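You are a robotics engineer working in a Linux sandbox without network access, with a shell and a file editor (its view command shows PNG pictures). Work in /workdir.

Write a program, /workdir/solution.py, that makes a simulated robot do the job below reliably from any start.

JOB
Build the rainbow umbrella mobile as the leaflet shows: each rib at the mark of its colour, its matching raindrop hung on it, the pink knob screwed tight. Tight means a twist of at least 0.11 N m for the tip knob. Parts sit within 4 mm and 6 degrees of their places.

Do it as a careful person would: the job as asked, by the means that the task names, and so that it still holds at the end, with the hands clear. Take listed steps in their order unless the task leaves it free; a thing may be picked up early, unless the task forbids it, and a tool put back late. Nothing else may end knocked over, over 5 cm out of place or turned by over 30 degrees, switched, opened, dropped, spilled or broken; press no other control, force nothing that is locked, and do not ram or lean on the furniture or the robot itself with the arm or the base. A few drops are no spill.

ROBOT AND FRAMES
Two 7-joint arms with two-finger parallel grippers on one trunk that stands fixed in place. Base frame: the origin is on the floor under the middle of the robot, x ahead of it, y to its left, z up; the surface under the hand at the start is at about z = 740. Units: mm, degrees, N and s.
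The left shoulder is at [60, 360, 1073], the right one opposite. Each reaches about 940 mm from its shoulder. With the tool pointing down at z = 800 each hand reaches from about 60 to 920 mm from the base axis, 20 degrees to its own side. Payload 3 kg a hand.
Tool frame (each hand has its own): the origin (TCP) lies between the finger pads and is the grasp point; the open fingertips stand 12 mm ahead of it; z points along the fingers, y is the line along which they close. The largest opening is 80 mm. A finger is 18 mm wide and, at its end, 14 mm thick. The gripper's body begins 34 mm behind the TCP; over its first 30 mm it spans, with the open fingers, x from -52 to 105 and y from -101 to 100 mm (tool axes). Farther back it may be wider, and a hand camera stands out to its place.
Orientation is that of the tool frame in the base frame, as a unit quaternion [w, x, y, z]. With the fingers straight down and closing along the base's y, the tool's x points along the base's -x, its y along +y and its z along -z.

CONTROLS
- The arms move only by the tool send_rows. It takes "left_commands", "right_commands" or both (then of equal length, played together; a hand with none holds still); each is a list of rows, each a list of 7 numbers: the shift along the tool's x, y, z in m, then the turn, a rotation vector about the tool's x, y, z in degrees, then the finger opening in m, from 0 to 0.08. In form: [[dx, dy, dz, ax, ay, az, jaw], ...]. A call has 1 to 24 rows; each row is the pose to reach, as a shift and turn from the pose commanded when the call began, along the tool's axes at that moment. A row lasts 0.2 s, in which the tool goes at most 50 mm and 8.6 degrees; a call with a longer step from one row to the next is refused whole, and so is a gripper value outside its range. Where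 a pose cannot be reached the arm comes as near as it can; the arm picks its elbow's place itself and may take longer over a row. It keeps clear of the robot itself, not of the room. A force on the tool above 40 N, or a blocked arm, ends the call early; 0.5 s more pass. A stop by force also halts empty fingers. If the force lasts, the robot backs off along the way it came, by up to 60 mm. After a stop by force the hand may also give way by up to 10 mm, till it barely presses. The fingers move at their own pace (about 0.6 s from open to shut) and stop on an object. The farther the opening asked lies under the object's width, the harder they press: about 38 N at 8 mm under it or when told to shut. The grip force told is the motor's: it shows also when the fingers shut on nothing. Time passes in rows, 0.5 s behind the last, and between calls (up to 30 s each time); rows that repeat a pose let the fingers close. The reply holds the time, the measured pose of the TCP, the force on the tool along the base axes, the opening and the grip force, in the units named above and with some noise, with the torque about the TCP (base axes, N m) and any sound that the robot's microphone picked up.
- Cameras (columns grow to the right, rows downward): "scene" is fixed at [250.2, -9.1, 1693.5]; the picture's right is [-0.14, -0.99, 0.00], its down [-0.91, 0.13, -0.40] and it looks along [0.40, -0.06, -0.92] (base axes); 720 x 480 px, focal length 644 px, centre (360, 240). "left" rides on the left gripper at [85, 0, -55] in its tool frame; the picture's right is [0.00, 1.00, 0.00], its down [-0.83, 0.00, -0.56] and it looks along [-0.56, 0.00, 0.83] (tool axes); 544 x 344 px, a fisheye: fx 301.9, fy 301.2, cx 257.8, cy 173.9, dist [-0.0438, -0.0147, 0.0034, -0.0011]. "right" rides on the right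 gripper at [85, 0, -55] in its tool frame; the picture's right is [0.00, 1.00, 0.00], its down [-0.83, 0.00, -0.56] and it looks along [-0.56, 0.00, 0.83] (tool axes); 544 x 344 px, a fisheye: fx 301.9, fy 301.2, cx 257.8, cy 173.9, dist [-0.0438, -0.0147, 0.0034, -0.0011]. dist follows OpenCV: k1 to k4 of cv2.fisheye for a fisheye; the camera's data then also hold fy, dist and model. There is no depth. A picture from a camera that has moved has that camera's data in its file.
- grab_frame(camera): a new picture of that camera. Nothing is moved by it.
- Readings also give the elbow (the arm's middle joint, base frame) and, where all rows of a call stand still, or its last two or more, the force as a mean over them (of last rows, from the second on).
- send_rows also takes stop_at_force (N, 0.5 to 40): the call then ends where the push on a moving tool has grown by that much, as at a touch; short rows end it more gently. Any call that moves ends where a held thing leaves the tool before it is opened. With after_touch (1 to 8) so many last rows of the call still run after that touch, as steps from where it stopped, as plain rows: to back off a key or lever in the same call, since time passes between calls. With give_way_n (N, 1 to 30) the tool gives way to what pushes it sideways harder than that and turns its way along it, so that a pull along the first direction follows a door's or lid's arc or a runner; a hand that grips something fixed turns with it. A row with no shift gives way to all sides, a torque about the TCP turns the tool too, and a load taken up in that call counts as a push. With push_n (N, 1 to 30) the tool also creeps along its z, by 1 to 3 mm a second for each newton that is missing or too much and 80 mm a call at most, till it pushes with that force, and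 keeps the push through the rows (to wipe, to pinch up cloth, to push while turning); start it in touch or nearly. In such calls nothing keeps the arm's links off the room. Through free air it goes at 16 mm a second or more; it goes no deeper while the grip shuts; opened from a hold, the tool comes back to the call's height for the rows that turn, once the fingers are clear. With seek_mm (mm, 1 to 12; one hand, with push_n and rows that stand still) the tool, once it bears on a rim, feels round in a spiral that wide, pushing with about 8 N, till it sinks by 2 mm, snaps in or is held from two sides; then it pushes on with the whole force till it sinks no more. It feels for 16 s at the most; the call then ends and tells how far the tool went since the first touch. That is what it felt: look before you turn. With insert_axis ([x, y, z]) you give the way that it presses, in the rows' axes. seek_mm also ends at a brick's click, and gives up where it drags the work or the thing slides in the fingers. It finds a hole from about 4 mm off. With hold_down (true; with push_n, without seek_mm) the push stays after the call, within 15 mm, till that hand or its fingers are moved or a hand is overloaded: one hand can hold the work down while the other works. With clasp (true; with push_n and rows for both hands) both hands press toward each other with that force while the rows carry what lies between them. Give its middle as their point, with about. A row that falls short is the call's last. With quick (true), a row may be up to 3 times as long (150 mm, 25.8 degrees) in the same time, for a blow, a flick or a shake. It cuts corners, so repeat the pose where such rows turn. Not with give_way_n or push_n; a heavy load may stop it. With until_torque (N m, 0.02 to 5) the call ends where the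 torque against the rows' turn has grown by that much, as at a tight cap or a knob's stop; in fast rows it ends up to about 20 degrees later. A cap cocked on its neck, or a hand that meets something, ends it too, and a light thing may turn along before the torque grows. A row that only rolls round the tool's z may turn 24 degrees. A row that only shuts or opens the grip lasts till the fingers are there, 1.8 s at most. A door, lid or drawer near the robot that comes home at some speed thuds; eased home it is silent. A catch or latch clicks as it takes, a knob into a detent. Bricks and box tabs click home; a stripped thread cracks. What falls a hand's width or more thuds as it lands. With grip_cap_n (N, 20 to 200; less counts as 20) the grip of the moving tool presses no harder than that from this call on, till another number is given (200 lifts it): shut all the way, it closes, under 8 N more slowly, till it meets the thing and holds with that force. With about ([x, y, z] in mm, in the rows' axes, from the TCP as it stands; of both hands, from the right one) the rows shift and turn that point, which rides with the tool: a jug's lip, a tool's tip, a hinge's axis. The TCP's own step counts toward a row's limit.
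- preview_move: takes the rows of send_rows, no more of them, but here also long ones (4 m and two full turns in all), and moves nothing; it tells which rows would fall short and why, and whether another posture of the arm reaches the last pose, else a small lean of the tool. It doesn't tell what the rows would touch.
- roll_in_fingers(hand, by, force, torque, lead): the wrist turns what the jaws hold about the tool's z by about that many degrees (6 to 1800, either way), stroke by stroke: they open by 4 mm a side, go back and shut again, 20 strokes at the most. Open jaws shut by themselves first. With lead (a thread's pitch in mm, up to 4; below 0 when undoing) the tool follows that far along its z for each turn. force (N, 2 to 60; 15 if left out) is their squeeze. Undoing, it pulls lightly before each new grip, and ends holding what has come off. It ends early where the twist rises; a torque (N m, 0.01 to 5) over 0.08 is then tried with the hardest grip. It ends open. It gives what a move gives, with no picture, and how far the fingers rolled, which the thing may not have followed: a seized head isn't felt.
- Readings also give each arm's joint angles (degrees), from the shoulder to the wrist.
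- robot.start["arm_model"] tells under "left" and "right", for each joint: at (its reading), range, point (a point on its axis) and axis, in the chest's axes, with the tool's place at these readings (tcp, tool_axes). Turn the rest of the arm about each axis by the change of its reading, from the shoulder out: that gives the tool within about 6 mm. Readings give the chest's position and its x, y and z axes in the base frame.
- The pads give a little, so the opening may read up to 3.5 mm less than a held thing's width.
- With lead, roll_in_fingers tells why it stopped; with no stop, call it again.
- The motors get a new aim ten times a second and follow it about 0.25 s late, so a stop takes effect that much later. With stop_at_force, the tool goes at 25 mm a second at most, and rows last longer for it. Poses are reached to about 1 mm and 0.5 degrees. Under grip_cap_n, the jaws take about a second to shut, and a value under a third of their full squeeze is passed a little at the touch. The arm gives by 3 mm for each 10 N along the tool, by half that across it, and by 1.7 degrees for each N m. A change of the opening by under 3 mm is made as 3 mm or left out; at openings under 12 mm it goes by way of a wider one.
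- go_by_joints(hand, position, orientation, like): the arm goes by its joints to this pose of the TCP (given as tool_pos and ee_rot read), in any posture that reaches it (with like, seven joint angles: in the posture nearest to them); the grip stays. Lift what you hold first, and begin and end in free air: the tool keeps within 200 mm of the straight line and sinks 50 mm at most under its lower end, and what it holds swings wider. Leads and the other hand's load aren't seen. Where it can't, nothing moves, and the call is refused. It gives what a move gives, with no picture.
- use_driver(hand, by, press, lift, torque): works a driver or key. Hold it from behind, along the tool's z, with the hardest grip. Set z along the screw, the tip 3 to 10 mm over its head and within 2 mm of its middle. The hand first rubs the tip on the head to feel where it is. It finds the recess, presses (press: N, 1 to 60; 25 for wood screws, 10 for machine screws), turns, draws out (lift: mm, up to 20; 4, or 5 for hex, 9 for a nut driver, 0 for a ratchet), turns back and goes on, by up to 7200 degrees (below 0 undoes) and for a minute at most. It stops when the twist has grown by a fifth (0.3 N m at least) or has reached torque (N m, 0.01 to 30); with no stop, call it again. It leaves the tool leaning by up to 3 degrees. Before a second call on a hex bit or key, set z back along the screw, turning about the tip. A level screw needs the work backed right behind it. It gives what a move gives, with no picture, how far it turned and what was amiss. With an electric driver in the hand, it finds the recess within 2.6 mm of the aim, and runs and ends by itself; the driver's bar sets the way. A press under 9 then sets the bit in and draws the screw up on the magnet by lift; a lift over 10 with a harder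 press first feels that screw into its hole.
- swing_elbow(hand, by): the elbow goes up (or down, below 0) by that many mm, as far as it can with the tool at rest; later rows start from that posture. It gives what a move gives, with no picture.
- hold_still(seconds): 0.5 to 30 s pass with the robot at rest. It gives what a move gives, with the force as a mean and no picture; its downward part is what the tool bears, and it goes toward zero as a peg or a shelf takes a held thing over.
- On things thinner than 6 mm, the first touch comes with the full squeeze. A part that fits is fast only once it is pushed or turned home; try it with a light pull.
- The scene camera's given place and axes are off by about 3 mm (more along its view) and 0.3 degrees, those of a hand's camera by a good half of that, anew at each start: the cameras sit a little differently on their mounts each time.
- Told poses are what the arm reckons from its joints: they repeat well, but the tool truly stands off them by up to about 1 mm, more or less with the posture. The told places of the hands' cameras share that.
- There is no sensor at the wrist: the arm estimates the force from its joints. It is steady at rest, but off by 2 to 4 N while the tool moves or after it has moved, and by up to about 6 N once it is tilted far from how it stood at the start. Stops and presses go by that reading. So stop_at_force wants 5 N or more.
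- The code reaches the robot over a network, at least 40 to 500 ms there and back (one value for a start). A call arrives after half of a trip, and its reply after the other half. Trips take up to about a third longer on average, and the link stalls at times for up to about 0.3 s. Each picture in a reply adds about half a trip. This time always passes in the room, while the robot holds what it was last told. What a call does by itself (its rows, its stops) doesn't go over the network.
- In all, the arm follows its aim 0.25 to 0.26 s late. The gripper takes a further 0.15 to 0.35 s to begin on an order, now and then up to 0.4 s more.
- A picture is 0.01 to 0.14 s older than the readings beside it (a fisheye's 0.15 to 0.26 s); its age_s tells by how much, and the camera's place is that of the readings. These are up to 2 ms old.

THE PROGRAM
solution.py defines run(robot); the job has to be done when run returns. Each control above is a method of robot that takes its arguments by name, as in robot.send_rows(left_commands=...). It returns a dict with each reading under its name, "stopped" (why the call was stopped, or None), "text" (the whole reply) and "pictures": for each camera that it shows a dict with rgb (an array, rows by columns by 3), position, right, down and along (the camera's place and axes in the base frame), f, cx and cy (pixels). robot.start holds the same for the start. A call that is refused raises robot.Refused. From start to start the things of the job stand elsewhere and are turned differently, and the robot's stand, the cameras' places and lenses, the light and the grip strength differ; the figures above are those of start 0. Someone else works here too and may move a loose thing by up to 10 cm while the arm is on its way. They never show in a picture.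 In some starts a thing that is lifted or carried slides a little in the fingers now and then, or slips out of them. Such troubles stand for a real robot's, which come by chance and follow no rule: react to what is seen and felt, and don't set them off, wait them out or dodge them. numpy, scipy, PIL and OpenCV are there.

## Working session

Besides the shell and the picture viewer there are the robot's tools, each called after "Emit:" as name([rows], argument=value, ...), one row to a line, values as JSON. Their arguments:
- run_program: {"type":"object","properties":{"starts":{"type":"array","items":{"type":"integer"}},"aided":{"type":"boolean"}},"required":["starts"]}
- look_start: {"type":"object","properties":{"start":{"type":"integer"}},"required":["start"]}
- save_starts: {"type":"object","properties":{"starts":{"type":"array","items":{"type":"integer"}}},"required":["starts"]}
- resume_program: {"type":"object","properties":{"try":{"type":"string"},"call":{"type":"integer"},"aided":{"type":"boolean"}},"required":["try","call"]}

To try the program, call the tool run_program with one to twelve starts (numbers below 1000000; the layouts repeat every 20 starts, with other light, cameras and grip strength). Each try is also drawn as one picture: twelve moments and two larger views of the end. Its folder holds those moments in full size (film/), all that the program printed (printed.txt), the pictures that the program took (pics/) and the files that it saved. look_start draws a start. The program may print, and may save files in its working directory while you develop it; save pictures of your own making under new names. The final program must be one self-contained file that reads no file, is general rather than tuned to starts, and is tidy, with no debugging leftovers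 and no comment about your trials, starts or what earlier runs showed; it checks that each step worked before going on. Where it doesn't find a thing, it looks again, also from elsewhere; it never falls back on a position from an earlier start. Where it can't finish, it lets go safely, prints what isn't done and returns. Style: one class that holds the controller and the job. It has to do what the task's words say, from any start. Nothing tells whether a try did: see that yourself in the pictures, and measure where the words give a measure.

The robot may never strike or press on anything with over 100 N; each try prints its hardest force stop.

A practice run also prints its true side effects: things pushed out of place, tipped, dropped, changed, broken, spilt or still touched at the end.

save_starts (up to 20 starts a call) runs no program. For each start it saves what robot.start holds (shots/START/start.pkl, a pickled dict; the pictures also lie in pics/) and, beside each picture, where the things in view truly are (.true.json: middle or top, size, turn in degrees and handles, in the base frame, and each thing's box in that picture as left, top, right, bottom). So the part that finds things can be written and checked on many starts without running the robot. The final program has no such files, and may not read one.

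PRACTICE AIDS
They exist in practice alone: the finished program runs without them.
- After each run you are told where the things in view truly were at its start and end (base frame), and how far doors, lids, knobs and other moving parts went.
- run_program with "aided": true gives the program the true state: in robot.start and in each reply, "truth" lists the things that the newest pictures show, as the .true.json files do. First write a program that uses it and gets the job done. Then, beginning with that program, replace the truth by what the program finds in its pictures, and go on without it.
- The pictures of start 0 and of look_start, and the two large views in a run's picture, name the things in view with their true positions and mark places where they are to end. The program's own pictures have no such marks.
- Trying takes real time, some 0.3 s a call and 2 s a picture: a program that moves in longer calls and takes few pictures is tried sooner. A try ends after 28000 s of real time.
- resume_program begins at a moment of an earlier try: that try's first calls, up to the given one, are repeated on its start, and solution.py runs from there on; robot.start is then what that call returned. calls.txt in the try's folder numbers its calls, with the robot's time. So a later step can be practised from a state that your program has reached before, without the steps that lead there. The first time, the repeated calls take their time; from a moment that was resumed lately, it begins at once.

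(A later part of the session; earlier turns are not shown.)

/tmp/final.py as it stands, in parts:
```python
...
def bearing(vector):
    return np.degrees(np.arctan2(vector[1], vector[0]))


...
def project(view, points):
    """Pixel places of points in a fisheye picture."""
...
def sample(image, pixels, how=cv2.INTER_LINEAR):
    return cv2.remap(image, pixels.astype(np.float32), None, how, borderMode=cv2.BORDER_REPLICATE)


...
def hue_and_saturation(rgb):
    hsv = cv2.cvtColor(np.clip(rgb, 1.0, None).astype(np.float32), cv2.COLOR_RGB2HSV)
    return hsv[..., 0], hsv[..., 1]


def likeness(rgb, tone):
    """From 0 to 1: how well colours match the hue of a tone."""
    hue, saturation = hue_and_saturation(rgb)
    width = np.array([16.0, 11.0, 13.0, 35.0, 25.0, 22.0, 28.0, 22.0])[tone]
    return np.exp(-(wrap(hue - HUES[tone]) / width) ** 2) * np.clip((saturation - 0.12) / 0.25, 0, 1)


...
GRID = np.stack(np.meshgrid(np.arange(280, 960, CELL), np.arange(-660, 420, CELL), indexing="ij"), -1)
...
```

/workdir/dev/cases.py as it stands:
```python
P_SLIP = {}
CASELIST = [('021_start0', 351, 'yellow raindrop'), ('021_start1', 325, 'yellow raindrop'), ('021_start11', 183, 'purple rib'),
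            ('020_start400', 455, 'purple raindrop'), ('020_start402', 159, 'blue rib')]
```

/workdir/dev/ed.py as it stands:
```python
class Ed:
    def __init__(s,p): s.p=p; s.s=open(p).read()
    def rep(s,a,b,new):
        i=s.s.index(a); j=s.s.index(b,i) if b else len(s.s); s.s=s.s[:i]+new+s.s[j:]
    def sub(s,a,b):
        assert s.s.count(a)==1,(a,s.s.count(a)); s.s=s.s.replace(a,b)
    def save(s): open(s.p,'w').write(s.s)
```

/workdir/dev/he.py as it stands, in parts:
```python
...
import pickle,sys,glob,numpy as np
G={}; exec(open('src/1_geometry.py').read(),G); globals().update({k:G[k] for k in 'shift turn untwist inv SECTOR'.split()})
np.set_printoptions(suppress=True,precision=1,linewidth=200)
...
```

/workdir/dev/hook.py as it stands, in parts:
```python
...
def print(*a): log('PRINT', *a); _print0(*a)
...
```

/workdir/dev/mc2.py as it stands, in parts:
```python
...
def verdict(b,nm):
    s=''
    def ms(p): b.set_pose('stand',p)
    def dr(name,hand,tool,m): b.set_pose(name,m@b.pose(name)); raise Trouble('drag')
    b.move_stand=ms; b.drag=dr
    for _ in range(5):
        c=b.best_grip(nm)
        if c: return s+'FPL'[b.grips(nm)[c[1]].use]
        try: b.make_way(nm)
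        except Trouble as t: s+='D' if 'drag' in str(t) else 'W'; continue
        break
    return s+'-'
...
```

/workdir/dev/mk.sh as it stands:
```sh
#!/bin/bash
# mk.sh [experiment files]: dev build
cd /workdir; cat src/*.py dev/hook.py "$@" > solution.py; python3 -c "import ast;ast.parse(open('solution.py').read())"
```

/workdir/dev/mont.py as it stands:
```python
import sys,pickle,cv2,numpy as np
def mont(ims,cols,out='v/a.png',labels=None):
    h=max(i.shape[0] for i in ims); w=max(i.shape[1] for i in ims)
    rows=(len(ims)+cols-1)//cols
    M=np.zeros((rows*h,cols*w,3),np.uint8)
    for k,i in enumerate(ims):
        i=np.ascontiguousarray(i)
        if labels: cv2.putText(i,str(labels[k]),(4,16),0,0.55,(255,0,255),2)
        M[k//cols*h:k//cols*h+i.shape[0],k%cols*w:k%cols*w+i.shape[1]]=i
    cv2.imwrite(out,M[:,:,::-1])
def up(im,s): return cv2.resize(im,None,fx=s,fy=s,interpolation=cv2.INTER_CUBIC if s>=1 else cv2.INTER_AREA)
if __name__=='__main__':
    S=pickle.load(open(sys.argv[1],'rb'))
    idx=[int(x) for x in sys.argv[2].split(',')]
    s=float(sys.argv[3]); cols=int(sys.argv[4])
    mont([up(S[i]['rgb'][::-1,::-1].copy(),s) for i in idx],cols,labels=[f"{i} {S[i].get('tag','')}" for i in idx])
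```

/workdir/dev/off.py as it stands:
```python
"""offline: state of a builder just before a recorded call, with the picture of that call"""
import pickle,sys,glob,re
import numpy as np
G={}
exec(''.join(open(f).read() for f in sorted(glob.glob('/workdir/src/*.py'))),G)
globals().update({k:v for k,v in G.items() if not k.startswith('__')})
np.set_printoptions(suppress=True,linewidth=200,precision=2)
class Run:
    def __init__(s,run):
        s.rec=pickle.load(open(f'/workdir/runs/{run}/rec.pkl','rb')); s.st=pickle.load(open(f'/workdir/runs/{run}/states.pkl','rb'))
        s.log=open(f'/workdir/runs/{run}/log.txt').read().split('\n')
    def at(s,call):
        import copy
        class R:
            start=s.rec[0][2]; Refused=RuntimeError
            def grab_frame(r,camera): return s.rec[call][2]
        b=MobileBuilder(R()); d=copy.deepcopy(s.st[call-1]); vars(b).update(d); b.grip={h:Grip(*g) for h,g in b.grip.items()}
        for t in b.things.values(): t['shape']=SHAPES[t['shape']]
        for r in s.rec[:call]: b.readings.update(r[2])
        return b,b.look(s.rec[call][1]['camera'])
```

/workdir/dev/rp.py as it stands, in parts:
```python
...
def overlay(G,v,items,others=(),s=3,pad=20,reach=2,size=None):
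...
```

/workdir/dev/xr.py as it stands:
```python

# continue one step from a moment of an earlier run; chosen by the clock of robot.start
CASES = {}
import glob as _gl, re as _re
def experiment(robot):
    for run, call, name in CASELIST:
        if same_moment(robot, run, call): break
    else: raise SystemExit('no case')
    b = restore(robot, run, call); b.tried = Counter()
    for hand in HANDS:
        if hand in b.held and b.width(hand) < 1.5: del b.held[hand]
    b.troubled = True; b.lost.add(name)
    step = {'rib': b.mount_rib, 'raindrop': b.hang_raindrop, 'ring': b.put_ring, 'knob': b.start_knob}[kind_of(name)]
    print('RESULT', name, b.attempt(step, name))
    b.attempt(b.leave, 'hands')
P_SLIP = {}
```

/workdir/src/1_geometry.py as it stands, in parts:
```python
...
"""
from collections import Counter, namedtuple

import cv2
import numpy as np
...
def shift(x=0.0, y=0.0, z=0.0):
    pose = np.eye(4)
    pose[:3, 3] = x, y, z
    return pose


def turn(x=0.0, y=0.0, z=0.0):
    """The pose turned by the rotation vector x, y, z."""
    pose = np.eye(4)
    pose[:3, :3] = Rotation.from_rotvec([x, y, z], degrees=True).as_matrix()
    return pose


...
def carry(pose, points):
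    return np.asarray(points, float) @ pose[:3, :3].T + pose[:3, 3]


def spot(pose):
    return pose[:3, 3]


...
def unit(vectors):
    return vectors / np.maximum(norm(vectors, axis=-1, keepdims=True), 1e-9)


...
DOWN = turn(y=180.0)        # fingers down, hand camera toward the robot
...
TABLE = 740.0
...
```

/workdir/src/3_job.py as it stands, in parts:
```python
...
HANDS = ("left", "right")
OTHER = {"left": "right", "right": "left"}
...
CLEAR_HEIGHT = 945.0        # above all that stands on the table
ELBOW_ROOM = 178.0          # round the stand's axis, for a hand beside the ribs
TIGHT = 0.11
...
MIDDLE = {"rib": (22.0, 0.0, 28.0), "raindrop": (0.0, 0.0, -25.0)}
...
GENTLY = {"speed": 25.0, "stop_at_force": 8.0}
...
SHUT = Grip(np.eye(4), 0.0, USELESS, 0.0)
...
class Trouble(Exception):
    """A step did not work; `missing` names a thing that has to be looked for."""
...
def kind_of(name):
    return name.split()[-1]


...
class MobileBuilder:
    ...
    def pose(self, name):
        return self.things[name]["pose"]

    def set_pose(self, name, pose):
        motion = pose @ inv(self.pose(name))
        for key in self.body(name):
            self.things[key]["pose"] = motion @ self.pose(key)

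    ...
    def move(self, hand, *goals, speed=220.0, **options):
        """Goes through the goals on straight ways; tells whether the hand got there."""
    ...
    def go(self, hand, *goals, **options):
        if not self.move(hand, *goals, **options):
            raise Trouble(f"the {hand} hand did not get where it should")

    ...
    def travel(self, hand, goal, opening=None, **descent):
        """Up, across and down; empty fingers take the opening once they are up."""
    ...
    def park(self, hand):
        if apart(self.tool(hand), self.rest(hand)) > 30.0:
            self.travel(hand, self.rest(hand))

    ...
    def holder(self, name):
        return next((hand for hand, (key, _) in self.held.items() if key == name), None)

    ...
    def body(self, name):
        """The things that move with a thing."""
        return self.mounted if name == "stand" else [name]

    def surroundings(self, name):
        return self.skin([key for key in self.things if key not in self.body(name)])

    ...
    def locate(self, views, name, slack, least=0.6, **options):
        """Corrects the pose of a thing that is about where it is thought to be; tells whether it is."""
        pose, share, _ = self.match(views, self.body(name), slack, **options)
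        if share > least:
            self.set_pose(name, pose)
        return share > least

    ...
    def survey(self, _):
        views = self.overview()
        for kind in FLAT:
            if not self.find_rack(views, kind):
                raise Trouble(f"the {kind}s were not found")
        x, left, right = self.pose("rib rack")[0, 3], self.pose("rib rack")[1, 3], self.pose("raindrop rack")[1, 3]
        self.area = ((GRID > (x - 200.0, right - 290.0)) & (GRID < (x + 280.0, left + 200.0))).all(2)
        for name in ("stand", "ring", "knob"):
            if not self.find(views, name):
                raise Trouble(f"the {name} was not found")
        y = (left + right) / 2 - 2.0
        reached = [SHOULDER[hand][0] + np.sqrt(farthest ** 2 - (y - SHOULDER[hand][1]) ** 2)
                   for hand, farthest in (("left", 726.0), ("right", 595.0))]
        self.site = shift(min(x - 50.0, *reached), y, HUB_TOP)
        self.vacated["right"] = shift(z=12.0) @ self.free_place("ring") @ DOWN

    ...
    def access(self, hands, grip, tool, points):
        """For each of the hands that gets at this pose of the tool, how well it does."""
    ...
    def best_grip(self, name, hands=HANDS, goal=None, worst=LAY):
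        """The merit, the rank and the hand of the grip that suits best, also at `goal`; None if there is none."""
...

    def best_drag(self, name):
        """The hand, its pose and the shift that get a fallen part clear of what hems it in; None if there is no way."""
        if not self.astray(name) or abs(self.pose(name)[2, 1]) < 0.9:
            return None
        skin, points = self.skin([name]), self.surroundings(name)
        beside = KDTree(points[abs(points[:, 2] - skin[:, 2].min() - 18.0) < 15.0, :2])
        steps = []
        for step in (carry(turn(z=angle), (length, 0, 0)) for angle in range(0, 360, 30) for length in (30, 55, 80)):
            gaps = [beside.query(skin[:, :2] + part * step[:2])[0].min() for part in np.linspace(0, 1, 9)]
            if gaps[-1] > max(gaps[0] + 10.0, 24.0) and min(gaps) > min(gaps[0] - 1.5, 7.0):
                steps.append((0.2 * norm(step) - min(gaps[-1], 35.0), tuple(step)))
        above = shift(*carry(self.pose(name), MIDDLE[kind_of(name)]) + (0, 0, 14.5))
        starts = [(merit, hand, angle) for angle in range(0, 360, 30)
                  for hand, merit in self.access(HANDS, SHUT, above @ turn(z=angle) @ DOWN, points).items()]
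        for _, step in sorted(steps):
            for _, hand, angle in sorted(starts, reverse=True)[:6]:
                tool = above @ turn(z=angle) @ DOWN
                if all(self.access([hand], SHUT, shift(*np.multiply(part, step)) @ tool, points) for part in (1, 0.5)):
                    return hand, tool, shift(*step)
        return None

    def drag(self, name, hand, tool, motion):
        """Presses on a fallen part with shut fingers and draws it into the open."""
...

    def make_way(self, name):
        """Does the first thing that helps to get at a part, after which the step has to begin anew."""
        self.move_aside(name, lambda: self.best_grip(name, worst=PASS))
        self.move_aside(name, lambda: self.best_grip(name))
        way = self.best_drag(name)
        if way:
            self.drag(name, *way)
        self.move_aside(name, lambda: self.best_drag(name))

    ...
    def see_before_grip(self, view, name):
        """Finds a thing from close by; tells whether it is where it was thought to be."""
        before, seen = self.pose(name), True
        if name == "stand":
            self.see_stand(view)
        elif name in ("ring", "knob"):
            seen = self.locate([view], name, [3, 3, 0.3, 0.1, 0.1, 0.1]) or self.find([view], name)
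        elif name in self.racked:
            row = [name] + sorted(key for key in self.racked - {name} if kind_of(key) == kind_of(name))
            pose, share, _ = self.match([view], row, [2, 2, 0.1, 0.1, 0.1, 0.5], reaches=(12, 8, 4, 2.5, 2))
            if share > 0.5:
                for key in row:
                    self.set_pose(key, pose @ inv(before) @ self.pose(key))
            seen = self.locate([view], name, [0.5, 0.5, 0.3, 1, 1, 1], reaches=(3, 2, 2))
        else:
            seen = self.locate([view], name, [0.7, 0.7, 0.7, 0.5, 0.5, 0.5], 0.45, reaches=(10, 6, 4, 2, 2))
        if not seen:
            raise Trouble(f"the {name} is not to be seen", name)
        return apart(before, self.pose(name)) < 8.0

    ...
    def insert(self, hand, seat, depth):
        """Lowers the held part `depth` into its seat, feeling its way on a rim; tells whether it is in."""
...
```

```bash
cd /workdir; python3 - <<'E'
import sys,re; sys.path.insert(0,'dev')
from ed import Ed
s=open('src/3_job.py').read()
a=s.index('    def best_drag(self, name):'); b=s.index('    def make_way(self, name):')
new='''    def best_push(self, name):
        """The hand, its pose and the shift that get a fallen part clear of what hems it in; None if there is no way."""
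        skin, points = self.skin([name]), self.surroundings(name)
        if skin[:, 2].max() > TABLE + 8.0:
            return None
        middle = shift(*carry(self.pose(name), MIDDLE[kind_of(name)])[:2], TABLE + 13.8)
        beside, ways = KDTree(points[points[:, 2] < TABLE + 33.0, :2]), []
        for angle, length in product(range(0, 360, 10), (30, 60, 90, 120)):
            step = carry(turn(z=angle), (length, 0, 0))
            gaps = [beside.query(skin[:, :2] + part * step[:2])[0].min() for part in np.linspace(0, 1, 9)]
            if gaps[-1] > max(gaps[0] + 10.0, 24.0) and min(gaps) > min(gaps[0] - 1.5, 7.0) \\
                    and middle[0, 3] + step[0] > self.pose("rib rack")[0, 3] - TABLE_FRONT + 40.0:
                ways.append((0.2 * length - min(gaps[-1], 35.0), angle, length))
        for _, angle, length in sorted(ways):
            x, y, _ = carry(inv(middle @ turn(z=angle)), skin).T
            back = x[abs(y) < 15.0].min() - 19.0
            places = [middle @ turn(z=angle) @ shift(x=back + way) @ turn(z=-angle) for way in (0, length / 2, length)]
            options = []
            for yaw in range(0, 360, 30):
                tools, merits = [place @ turn(z=yaw) @ DOWN for place in places], HANDS
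                for tool in tools:
                    merits = self.access(merits, SHUT, tool, points)
                options += [(merit, hand, tools[0], tools[-1]) for hand, merit in merits.items()]
            if options:
                return max(options, key=lambda option: option[0])[1:]
        return None

    def push(self, name, hand, start, end):
        """Pushes a part that lies on the table into the open with shut fingers."""
        self.park(OTHER[hand])
        self.travel(hand, start, 0.0, **GENTLY)
        self.move(hand, end, **GENTLY)
        self.set_pose(name, self.tool(hand) @ inv(start) @ self.pose(name))
        self.go(hand, shift(*4.0 * unit(spot(start) - spot(end))) @ self.tool(hand) @ shift(z=-20.0), speed=25.0)
        raise Trouble(f"the {name} had to be pushed into the open", name)

'''
s=s[:a]+new+s[b:]
s=s.replace('self.best_drag(name)','self.best_push(name)').replace('self.drag(name, *way)','self.push(name, *way)')
s=s.replace('''"""The hand, its pose and the shift that get a fallen part clear of what hems it in; None if there is no way."""''','''"""The hand and its first and last pose that get a part clear of what hems it in; None if there is no way."""''')
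s=s.replace('''        return self.skin([key for key in self.things if key not in self.body(name)])''','''        return self.skin([key for key in self.things if key not in self.body(name) and not self.holder(key)])''')
s=s.replace('''((GRID > (x - 200.0, right''','''((GRID > (x - TABLE_FRONT, right''')
s=s.replace('''ELBOW_ROOM = 178.0 ''','''TABLE_FRONT = 200.0         # before the racks' middle
ELBOW_ROOM = 178.0 ''')
open('src/3_job.py','w').write(s)
e=Ed('src/1_geometry.py'); e.sub('from collections import Counter, namedtuple\n','from collections import Counter, namedtuple\nfrom itertools import product\n'); e.save()
s=open('dev/mc2.py').read()
s=s.replace("def dr(name,hand,tool,m): b.set_pose(name,m@b.pose(name)); raise Trouble('drag')","def dr(name,hand,a,e): b.set_pose(name,e@inv(a)@b.pose(name)); raise Trouble('drag')").replace("b.drag=dr","b.push=dr")
open('dev/mc2.py','w').write(s)
E
awk 'length>120' src/*.py
python3 - <<'E'
import sys,time; sys.path.insert(0,'/workdir/dev')
from off import *
R=Run('040_start619')
b,v=R.at(30)
b.set_pose('green raindrop', R.st[31]['things']['green raindrop']['pose'])
print(b.pose('green raindrop'), b.best_grip('green raindrop'))
t=time.time(); w=b.best_push('green raindrop'); print(time.time()-t); print(w)
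E
```

```text
[[  -0.21    0.     -0.98  518.17]
 [   0.98   -0.     -0.21 -180.34]
 [  -0.     -1.      0.    742.  ]
 [   0.      0.      0.      1.  ]] None
1.7365272045135498
None
```

```bash
cd /workdir; cat > /tmp/a.py <<'E'
import sys,time; sys.path.insert(0,'/workdir/dev')
from off import *
R=Run('040_start619')
nm='green raindrop'
b,v=R.at(30)
b.set_pose(nm, R.st[31]['things'][nm]['pose'])
def ms(p): print('stand to',spot(p)); b.set_pose('stand',p)
def dr(name,hand,a,e): print('push',hand,spot(a),spot(e),bearing(a[:3,0])); b.set_pose(name,e@inv(a)@b.pose(name)); raise Trouble('drag')
b.move_stand=ms; b.push=dr
print({k:spot(b.pose(k)) for k in b.racked})
for _ in range(5):
    t=time.time()
    c=b.best_grip(nm)
    if c: print('grip',c); break
    try: b.make_way(nm)
    except Trouble as e: print(e,time.time()-t); continue
    print('none',time.time()-t); break
E
python3 /tmp/a.py
```

```text
{'teal raindrop': array([ 630.21, -221.75,  786.11]), 'blue raindrop': array([ 694.21, -221.61,  786.01]), 'purple raindrop': array([ 534.35, -285.96,  786.28])}
stand to [514.85  49.16 828.  ]
the stand was in the way of the green raindrop 8.970173358917236
push right [ 581.55 -175.    753.8 ] [ 491.55 -175.    753.8 ] 120.00000000000001
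drag 2.688688278198242
grip (np.float64(-100.63970837354168), 27, 'right')
```

```bash
cd /workdir; (timeout 550 python3 dev/mc2.py 1 8 034_start619:green_raindrop:13 > /tmp/m1.txt 2>&1 &) ; timeout 550 python3 dev/mc2.py 2 8 034_start612:orange_raindrop:11 034_start614:yellow_rib:3 > /tmp/m2.txt 2>&1; sleep 5; cat /tmp/m1.txt /tmp/m2.txt
```

```text
619 green raindrop outer {'-': 1, 'L': 2, 'P': 5} 5.3s [-65. -87.]
619 green raindrop top {'-': 5, 'L': 2, 'WP': 1} 9.1s [ 22. -17.] [17. 14.] [  2. -15.] [ 58. -11.] [-46. -16.]
619 green raindrop inner {'-': 2, 'DWDWL': 1, 'L': 2, 'WDL': 2, 'WL': 3, 'WP': 14} 7.5s [60. 83.] [23. 77.]
619 green raindrop front {'P': 6, 'WP': 2} 0.4s
619 green raindrop back {'-': 1, 'L': 1, 'P': 6} 4.9s [133.  57.]
612 orange raindrop outer {'-': 1, 'L': 1, 'P': 6} 5.2s [-86. -74.]
612 orange raindrop top {'-': 8} 16.7s [ 32. -21.] [-17.  -1.] [-11. -24.] [60.  7.] [-59.  19.] [  1. -26.] [21. -0.] [-88.  12.]
612 orange raindrop inner {'-': 1, 'L': 4, 'P': 4, 'WDDWP': 1, 'WDL': 1, 'WDWDD-': 1, 'WDWDW-': 1, 'WDWP': 1, 'WL': 2, 'WP': 8} 8.2s [ 71. 104.] [-56.  96.] [-101.   91.]
612 orange raindrop front {'L': 4, 'P': 2, 'WP': 2} 0.2s
612 orange raindrop back {'-': 1, 'L': 3, 'P': 4} 5.3s [129.  54.]
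614 yellow rib outer {'-': 2, 'D-': 2, 'DD-': 1, 'DP': 1, 'L': 1, 'P': 1} 14.6s [ 12. 119.] [100. 131.] [ 77. 130.] [ 76. 121.] [-29. 141.]
```

```bash
cd /workdir; cat /tmp/cases.py; dev/mk.sh dev/xr.py /tmp/cases.py
```

```text
CASELIST = [('034_start619', 344, 'green raindrop')]
```

Emit:
resume_program(try="034_start619", call=344)

```text
start 619: the program ran to its end; ended at 1164 s after 174 calls; force stops 0; side effects: none; picture: runs/041_start619/film.png
truly, at the start (base frame, mm): mobile stand middle [648.0, -16.0, 824.0], turned 94.0 degrees; umbrella rib middle [495.0, 183.0, 779.0], turned 90.0 degrees; raindrop pendant middle [600.0, -287.0, 784.0], turned -90.0 degrees; umbrella rib middle [600.0, 183.0, 779.0], turned 90.0 degrees; raindrop pendant middle [664.0, -287.0, 784.0], turned -90.0 degrees; umbrella rib middle [705.0, 183.0, 779.0], turned 90.0 degrees; raindrop pendant middle [504.0, -223.0, 784.0], turned -90.0 degrees; umbrella rib middle [565.0, 183.0, 779.0], turned 90.0 degrees; raindrop pendant middle [568.0, -223.0, 784.0], turned -90.0 degrees; umbrella rib middle [670.0, 183.0, 779.0], turned 90.0 degrees; raindrop pendant middle [632.0, -223.0, 784.0], turned -90.0 degrees; umbrella rib middle [530.0, 183.0, 779.0], turned 90.0 degrees; raindrop pendant middle [696.0, -223.0, 784.0], turned -90.0 degrees; umbrella rib middle [635.0, 183.0, 779.0], turned 90.0 degrees; raindrop pendant middle [536.0, -287.0, 784.0], turned -90.0 degrees; crown ring middle [433.0, -221.0, 746.0], turned 72.0 degrees
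truly, at the end (base frame, mm): mobile stand middle [555.0, -35.0, 824.0], turned -36.0 degrees; umbrella rib middle [565.0, 26.0, 850.0], turned 80.0 degrees; raindrop pendant middle [573.0, 67.0, 821.0], turned 170.0 degrees; umbrella rib middle [514.0, 12.0, 850.0], turned 131.0 degrees; raindrop pendant middle [486.0, 43.0, 821.0], turned -139.0 degrees; umbrella rib middle [493.0, -38.0, 850.0], turned -177.0 degrees; raindrop pendant middle [453.0, -41.0, 821.0], turned -87.0 degrees; umbrella rib middle [518.0, -86.0, 850.0], turned -126.0 degrees; raindrop pendant middle [494.0, -119.0, 821.0], turned 145.0 degrees; umbrella rib middle [573.0, -95.0, 850.0], turned -74.0 degrees; raindrop pendant middle [632.0, -223.0, 784.0], turned -90.0 degrees; umbrella rib middle [612.0, -58.0, 850.0], turned -22.0 degrees; raindrop pendant middle [696.0, -223.0, 784.0], turned -90.0 degrees; umbrella rib middle [609.0, -6.0, 850.0], turned 29.0 degrees; raindrop pendant middle [536.0, -287.0, 784.0], turned -90.0 degrees; crown ring middle [554.0, -35.0, 892.0], turned 46.0 degrees
green raindrop: the stand was in the way of the green raindrop
green raindrop: the green raindrop had to be pushed into the open
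green raindrop: the green raindrop is not to be seen
green raindrop: the green raindrop is not to be seen
green raindrop: the green raindrop is not to be seen
RESULT green raindrop True
```

```bash
cd /workdir; grep -n "PRINT\|fit.* raindrop 3" runs/041_start619/log.txt | awk '/PRINT/ || ($(NF-9)+0>0) {print}' | cut -c1-170 | awk '{ if ($0 ~ /share 0.[0-3]/) next; print}' | head -60; dev/L 041_start619 'stand was in' 'pushed into' 150 | grep -v "picture\|go_b" | tail -8
```

```text
16:   fit5 raindrop 3 x1 v4 d [ 0.28  3.24 -1.68  1.11 -2.39 -8.18] share 0.92 n 423 at [ 518.1 -180.4  739.9  102.1    0.3  -90. ]
34:PRINT green raindrop: the stand was in the way of the green raindrop
62:PRINT green raindrop: the green raindrop had to be pushed into the open
78:   fit25 raindrop 3 x1 v4 d [-0.97  1.92 -0.65  2.53  0.61 10.23] share 0.97 n 465 at [ 435.5 -193.8  740.3  111.5   -1.8  -90. ]
80:   fit27 raindrop 3 x1 v4 d [ 0.33  1.05 -0.21  0.9   0.07  1.36] share 0.97 n 467 at [ 435.5 -193.8  740.3  111.5   -1.   -90. ]
89:PRINT green raindrop: the green raindrop is not to be seen
118:PRINT green raindrop: the green raindrop is not to be seen
137:   fit46 raindrop 3 x1 v4 d [ -1.19  -3.27   0.    -3.41   0.1  -17.43] share 0.98 n 486 at [ 435.6 -194.   740.5  -68.5   -0.7   90. ]
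140:   fit49 raindrop 3 x1 v4 d [ -1.22  -3.59  -1.37  -3.37  -0.21 -19.31] share 0.98 n 485 at [ 435.6 -194.   740.5  -68.5   -0.9   90. ]
141:   fit50 raindrop 3 x1 v4 d [-1.73  4.68 -1.79  7.67 -0.55 25.41] share 0.98 n 475 at [ 435.6 -194.   740.6  111.3   -2.5  -90. ]
147:PRINT green raindrop: the green raindrop is not to be seen
273:PRINT RESULT green raindrop True
#30 send r 17 p [ 570.2 -173.6 962.5] F [-0.3 -0.4 0.6] w 0.0 t 857.5 
#31 send r 16 p [ 581.6 -174.8 960.7] F [1.5 0. 0.9] w 0.0 t 861.3 
#33 send r 15 f8 p [ 581.7 -174.8 889.1] F [0.8 0.2 1.3] w 0.0 t 866.3 
#34 send r 15 f8 p [ 581.7 -174.7 815. ] F [ 1.4 -0.6 1. ] w 0.0 t 869.9 
#35 send r 14 f8 p [ 581.7 -174.6 753.4] F [2.7 1. 0.7] w 0.0 t 873.3 
#36 send r 21 f8 p [ 491.4 -174.6 754.1] F [ 2. -0.8 0. ] w 0.0 t 878.1 
#37 send r 7 p [ 495.3 -174.6 773.9] F [ 1. -0.5 0. ] w 0.0 t 880.2 
PRINT green raindrop: the green raindrop had to be pushed into the open
```

```bash
cd /workdir; sed -n '80,89p;112,118p;141,147p;165,185p' runs/041_start619/log.txt | cut -c1-170
```

```text
   fit27 raindrop 3 x1 v4 d [ 0.33  1.05 -0.21  0.9   0.07  1.36] share 0.97 n 467 at [ 435.5 -193.8  740.3  111.5   -1.   -90. ]
   fit28 raindrop 3 x1 v4 d [ -0.33  -2.44  -1.07  -3.27   0.82 -10.5 ] share 0.97 n 456 at [ 435.6 -193.8  740.3  -68.5   -0.1   89.8]
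   fit29 raindrop 3 x1 v4 d [-2.44  4.66 -0.01  4.9   1.23 22.53] share 0.97 n 464 at [ 435.5 -193.8  740.3  111.5   -3.   -90.1]
   fit30 raindrop 3 x1 v4 d [ 2.07 -7.25 -1.49  6.77  3.91  8.26] share 0.97 n 470 at [ 435.6 -193.8  740.4  -68.5    1.5   89.7]
#50 send r 5  p [ 459.7 -183.6  960. ] F [1.4 0.4 0.8] M 0.08 w 50.0 t 903.7 
#51 send r 17 {'stop_at_force': 8.0} p [ 460.3 -183.2  878.4] F [ 0.2 -0.3  1.7] M 0.1 w 50.0 t 907.8 
#52 send r 17 {'stop_at_force': 8.0} p [ 461.2 -183.6  802.3] F [ 1.2 -0.9  1.4] M 0.05 w 50.0 t 911.8 
#53 picture right
   fit31 raindrop 3 x1 v1 d [ 0.55 -0.39 -0.66 -0.23 -0.14 -0.02] share 0.37 n 46 at [ 436.4 -194.   741.6  -68.7    0.    89.8]
PRINT green raindrop: the green raindrop is not to be seen
   fit40 raindrop 3 x1 v4 d [-3.08  7.08 -2.09  1.43 -1.58 25.9 ] share 0.97 n 471 at [ 435.5 -193.8  739.8  111.3   -3.   -90.4]
#68 send r 3  p [ 460.6 -183.9  959.7] F [ 1.8 -0.1  0.3] M 0.09 w 50.0 t 941.8 
#69 send r 17 {'stop_at_force': 8.0} p [ 461.4 -183.8  878.3] F [ 1.6 -1.   1.4] M 0.18 w 50.0 t 945.8 
#70 send r 17 {'stop_at_force': 8.0} p [ 461.5 -183.8  802.7] F [ 0.8 -0.3  1.8] M 0.24 w 50.0 t 949.9 
#71 picture right
   fit41 raindrop 3 x1 v1 d [ 0.13 -0.29 -0.9  -0.22 -0.05 -0.02] share 0.33 n 40 at [ 436.3 -193.6  741.7  -68.6    0.    89.8]
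PRINT green raindrop: the green raindrop is not to be seen
   fit50 raindrop 3 x1 v4 d [-1.73  4.68 -1.79  7.67 -0.55 25.41] share 0.98 n 475 at [ 435.6 -194.   740.6  111.3   -2.5  -90. ]
#86 send r 3  p [ 460.8 -184.1  959.2] F [1.5 0.8 0.2] M 0.1 w 50.0 t 980.2 
#87 send r 17 {'stop_at_force': 8.0} p [ 461.2 -183.8  878.4] F [1.1 0.2 0.8] M 0.14 w 50.0 t 984.2 
#88 send r 17 {'stop_at_force': 8.0} p [ 461.4 -183.9  802.9] F [ 1.1 -0.4  0.6] M 0.05 w 50.0 t 988.2 
#89 picture right
   fit51 raindrop 3 x1 v1 d [-0.25 -0.24 -0.78 -0.18  0.09  0.03] share 0.38 n 47 at [ 436.2 -193.5  741.8  -68.4   -0.    89.8]
PRINT green raindrop: the green raindrop is not to be seen
   fit55 raindrop 3 x1 v4 d [ -1.4   -4.42  -0.95  -5.37   1.03 -20.35] share 0.97 n 481 at [ 435.5 -194.3  740.2  -68.5   -2.3   90.3]
   fit56 raindrop 3 x1 v4 d [-0.47  4.43  0.95  0.17 -2.98 15.41] share 0.98 n 475 at [ 435.5 -194.2  740.2  111.4   -0.8  -90.2]
   fit57 raindrop 3 x1 v4 d [ 0.3  -0.48  0.38  0.72  1.04  0.21] share 0.97 n 481 at [ 435.5 -194.3  740.2  -68.5   -0.4   90.3]
   fit58 raindrop 3 x1 v4 d [-0.31  0.44  0.54  0.51 -0.54  2.89] share 0.98 n 472 at [ 435.5 -194.2  740.2  111.4    0.2  -90.3]
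   fit59 raindrop 3 x1 v4 d [ -1.73  -4.06   0.38  -6.55   1.29 -20.09] share 0.97 n 481 at [ 435.5 -194.3  740.2  -68.5   -2.3   90.4]
   fit60 raindrop 3 x1 v4 d [-1.83  4.55 -0.45  6.83  1.54 23.23] share 0.98 n 471 at [ 435.5 -194.2  740.2  111.4   -1.9  -90.4]
#104 send r 5  p [ 460.  -184.3  960.1] F [ 0.8 -0.6  0.5] M 0.04 w 50.0 t 1019.3 
#105 go_b r 0 {'hand': 'right', 'position': [460.0, -184.3, 960.1], 'orientation': [0.002, 0.958, 0.286, 0.0], 'like': [23.82279977213758, -9.4, 0.0, 147.3, -4.0, 41.9, -
#106 send r 17 {'stop_at_force': 8.0} p [ 460.5 -184.3  879. ] F [ 0.9 -0.2  1.8] M 0.07 w 50.0 t 1024.5 
#107 send r 17 {'stop_at_force': 8.0} p [ 460.4 -184.5  802.8] F [ 1.2 -0.2  1.3] M 0.11 w 50.0 t 1028.6 
#108 picture right
   fit61 raindrop 3 x1 v1 d [-0.24 -0.2  -0.71 -0.2   0.04  0.03] share 0.53 n 65 at [ 436.  -193.8  741.8  -68.5   -0.    89.8]
#109 send r 11 {'stop_at_force': 8.0} p [ 461.1 -183.8  760.2] F [ 1.1 -0.3  0.8] M 0.17 w 50.0 t 1031.6 
#110 send r 12 {'stop_at_force': 7.0} p [ 461.1 -183.7  752. ] F [0.8 0.  2.4] M 0.18 w 50.0 t 1033.8 STOP stopped in row 8 (right hand): the force on the tool changed by
#111 send r 2  p [ 461.1 -183.7  752. ] F [1.1 0.2 1.8] M 0.2 w 34.8 t 1035.7 
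#112 send r 4  p [ 461.1 -183.7  777.2] F [ 0.7 -0.1  1. ] M 0.04 w 34.8 t 1037.2 
#113 send r 7  p [ 461.2 -184.3  959.8] F [0.6 0.1 1.1] M 0.03 w 34.8 t 1039.2 
#114 send r 11  p [ 507.7 -105.9 1001.6] F [1.5 0.5 1.5] M 0.29 w 34.8 t 1042.0 
#115 send r 11  p [ 550.   -36.2 1040.6] F [0.7 0.3 0. ] M 0.21 w 34.8 t 1044.8 
#116 send l 15  p [ 449.9  189.6 1121.3] F [-1.   0.3  1.1] M 0.24 w 25.7 t 1048.4 
#117 send l 15  p [ 549.5   49.8 1111.8] F [-1.1  1.7  3.3] M 0.43 w 25.7 t 1052.1 
```

```bash
cd /workdir; python3 - <<'E'
import sys; sys.path.insert(0,'dev')
from off import *
import rp
from mont import *
R=Run('041_start619'); ims=[]
for call in (53,108):
    b,v=R.at(call); nm='green raindrop'
    b.locate([v], nm, [0.7, 0.7, 0.7, 0.5, 0.5, 0.5], 0.2, reaches=(10, 6, 4, 2, 2))
    ims.append(rp.overlay(G,v,[b.things[nm]],[t for k,t in b.things.items() if k!=nm],3,pad=40))
    px=project(v,carry(b.pose(nm),[(0,0,-27),(8,0,-30),(30,0,-27),(0,0,20),(15,0,20)])); c=sample(v['rgb'],px[None]); print(c[0],hue_and_saturation(c),likeness(c,3))
mont(ims,2)
E
```

```text
[[39.36 67.82 56.26]
 [38.74 65.55 58.19]
 [54.04 60.56 63.92]
 [41.45 74.45 77.04]
 [68.23 79.1  89.02]] (array([[155.64, 163.53, 200.39, 184.37, 208.63]], dtype=float32), array([[0.42, 0.41, 0.15, 0.46, 0.23]], dtype=float32)) [[0.3  0.17 0.   0.02 0.  ]]
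[[42.09 71.89 58.2 ]
 [36.73 66.2  48.36]
 [60.04 62.55 64.5 ]
 [41.15 72.72 70.09]
 [68.4  74.21 79.37]] (array([[152.44, 143.67, 206.33, 175.  , 208.17]], dtype=float32), array([[0.41, 0.45, 0.07, 0.43, 0.14]], dtype=float32)) [[0.36 0.56 0.   0.06 0.  ]]
```

View /workdir/v/a.png

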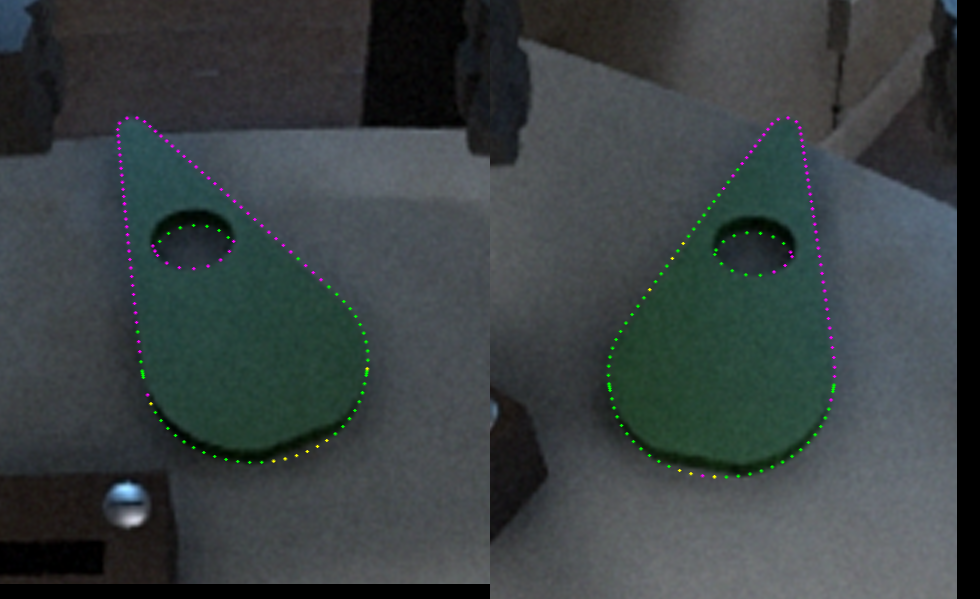

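```bash
cd /workdir; python3 - <<'E'
import sys; sys.path.insert(0,'dev')
from ed import Ed
e=Ed('src/3_job.py'); e.sub("[0.7, 0.7, 0.7, 0.5, 0.5, 0.5], 0.45,","[0.7, 0.7, 0.7, 0.5, 0.5, 0.5], 0.25,"); e.save()
E
dev/mk.sh; cat dev/dev.py; df -h /workdir | tail -1
```

```text
"""deviation of hung drops from nominal, in the stand's frame. stdin: lines 'sx sy syaw | rx ry ryaw dx dy dyaw | ...'"""
import sys,numpy as np
np.set_printoptions(suppress=True,precision=1,linewidth=200)
A=[]
for l in sys.stdin:
    p=[np.array(x.split(),float) for x in l.split('|')]
    s=p[0]; R=np.array(p[1:]); c=R[:,:2].mean(0)*0.5+s[:2]*0.5
    a0=np.degrees(np.arctan2(*(R[:,:2]-c).T[::-1]))-np.arange(7)*360/7
    a0=np.degrees(np.angle(np.exp(1j*np.radians(np.r_[a0,[s[2]+115.7]*3])).mean()))
    row=[]
    for k,r in enumerate(R):
        a=np.radians(a0+k*360/7); u=np.array([np.cos(a),np.sin(a)]); v=np.array([-u[1],u[0]])
        d=r[3:5]-c; row.append((d@u-101.6,d@v,(r[2]-np.degrees(a)+180)%360-180,(r[5]-np.degrees(a))%180-90))
    row=np.array(row); A.append(row); print('rad',row[:,0],'lat',row[:,1],'ribyaw',row[:,2],'dropyaw',row[:,3])
A=np.vstack(A); print('mean',A.mean(0),'std',A.std(0),'worst',np.sort(np.hypot(A[:,0],A[:,1]))[-8:])
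/dev/vda        252G   12G   70G  15% /
```

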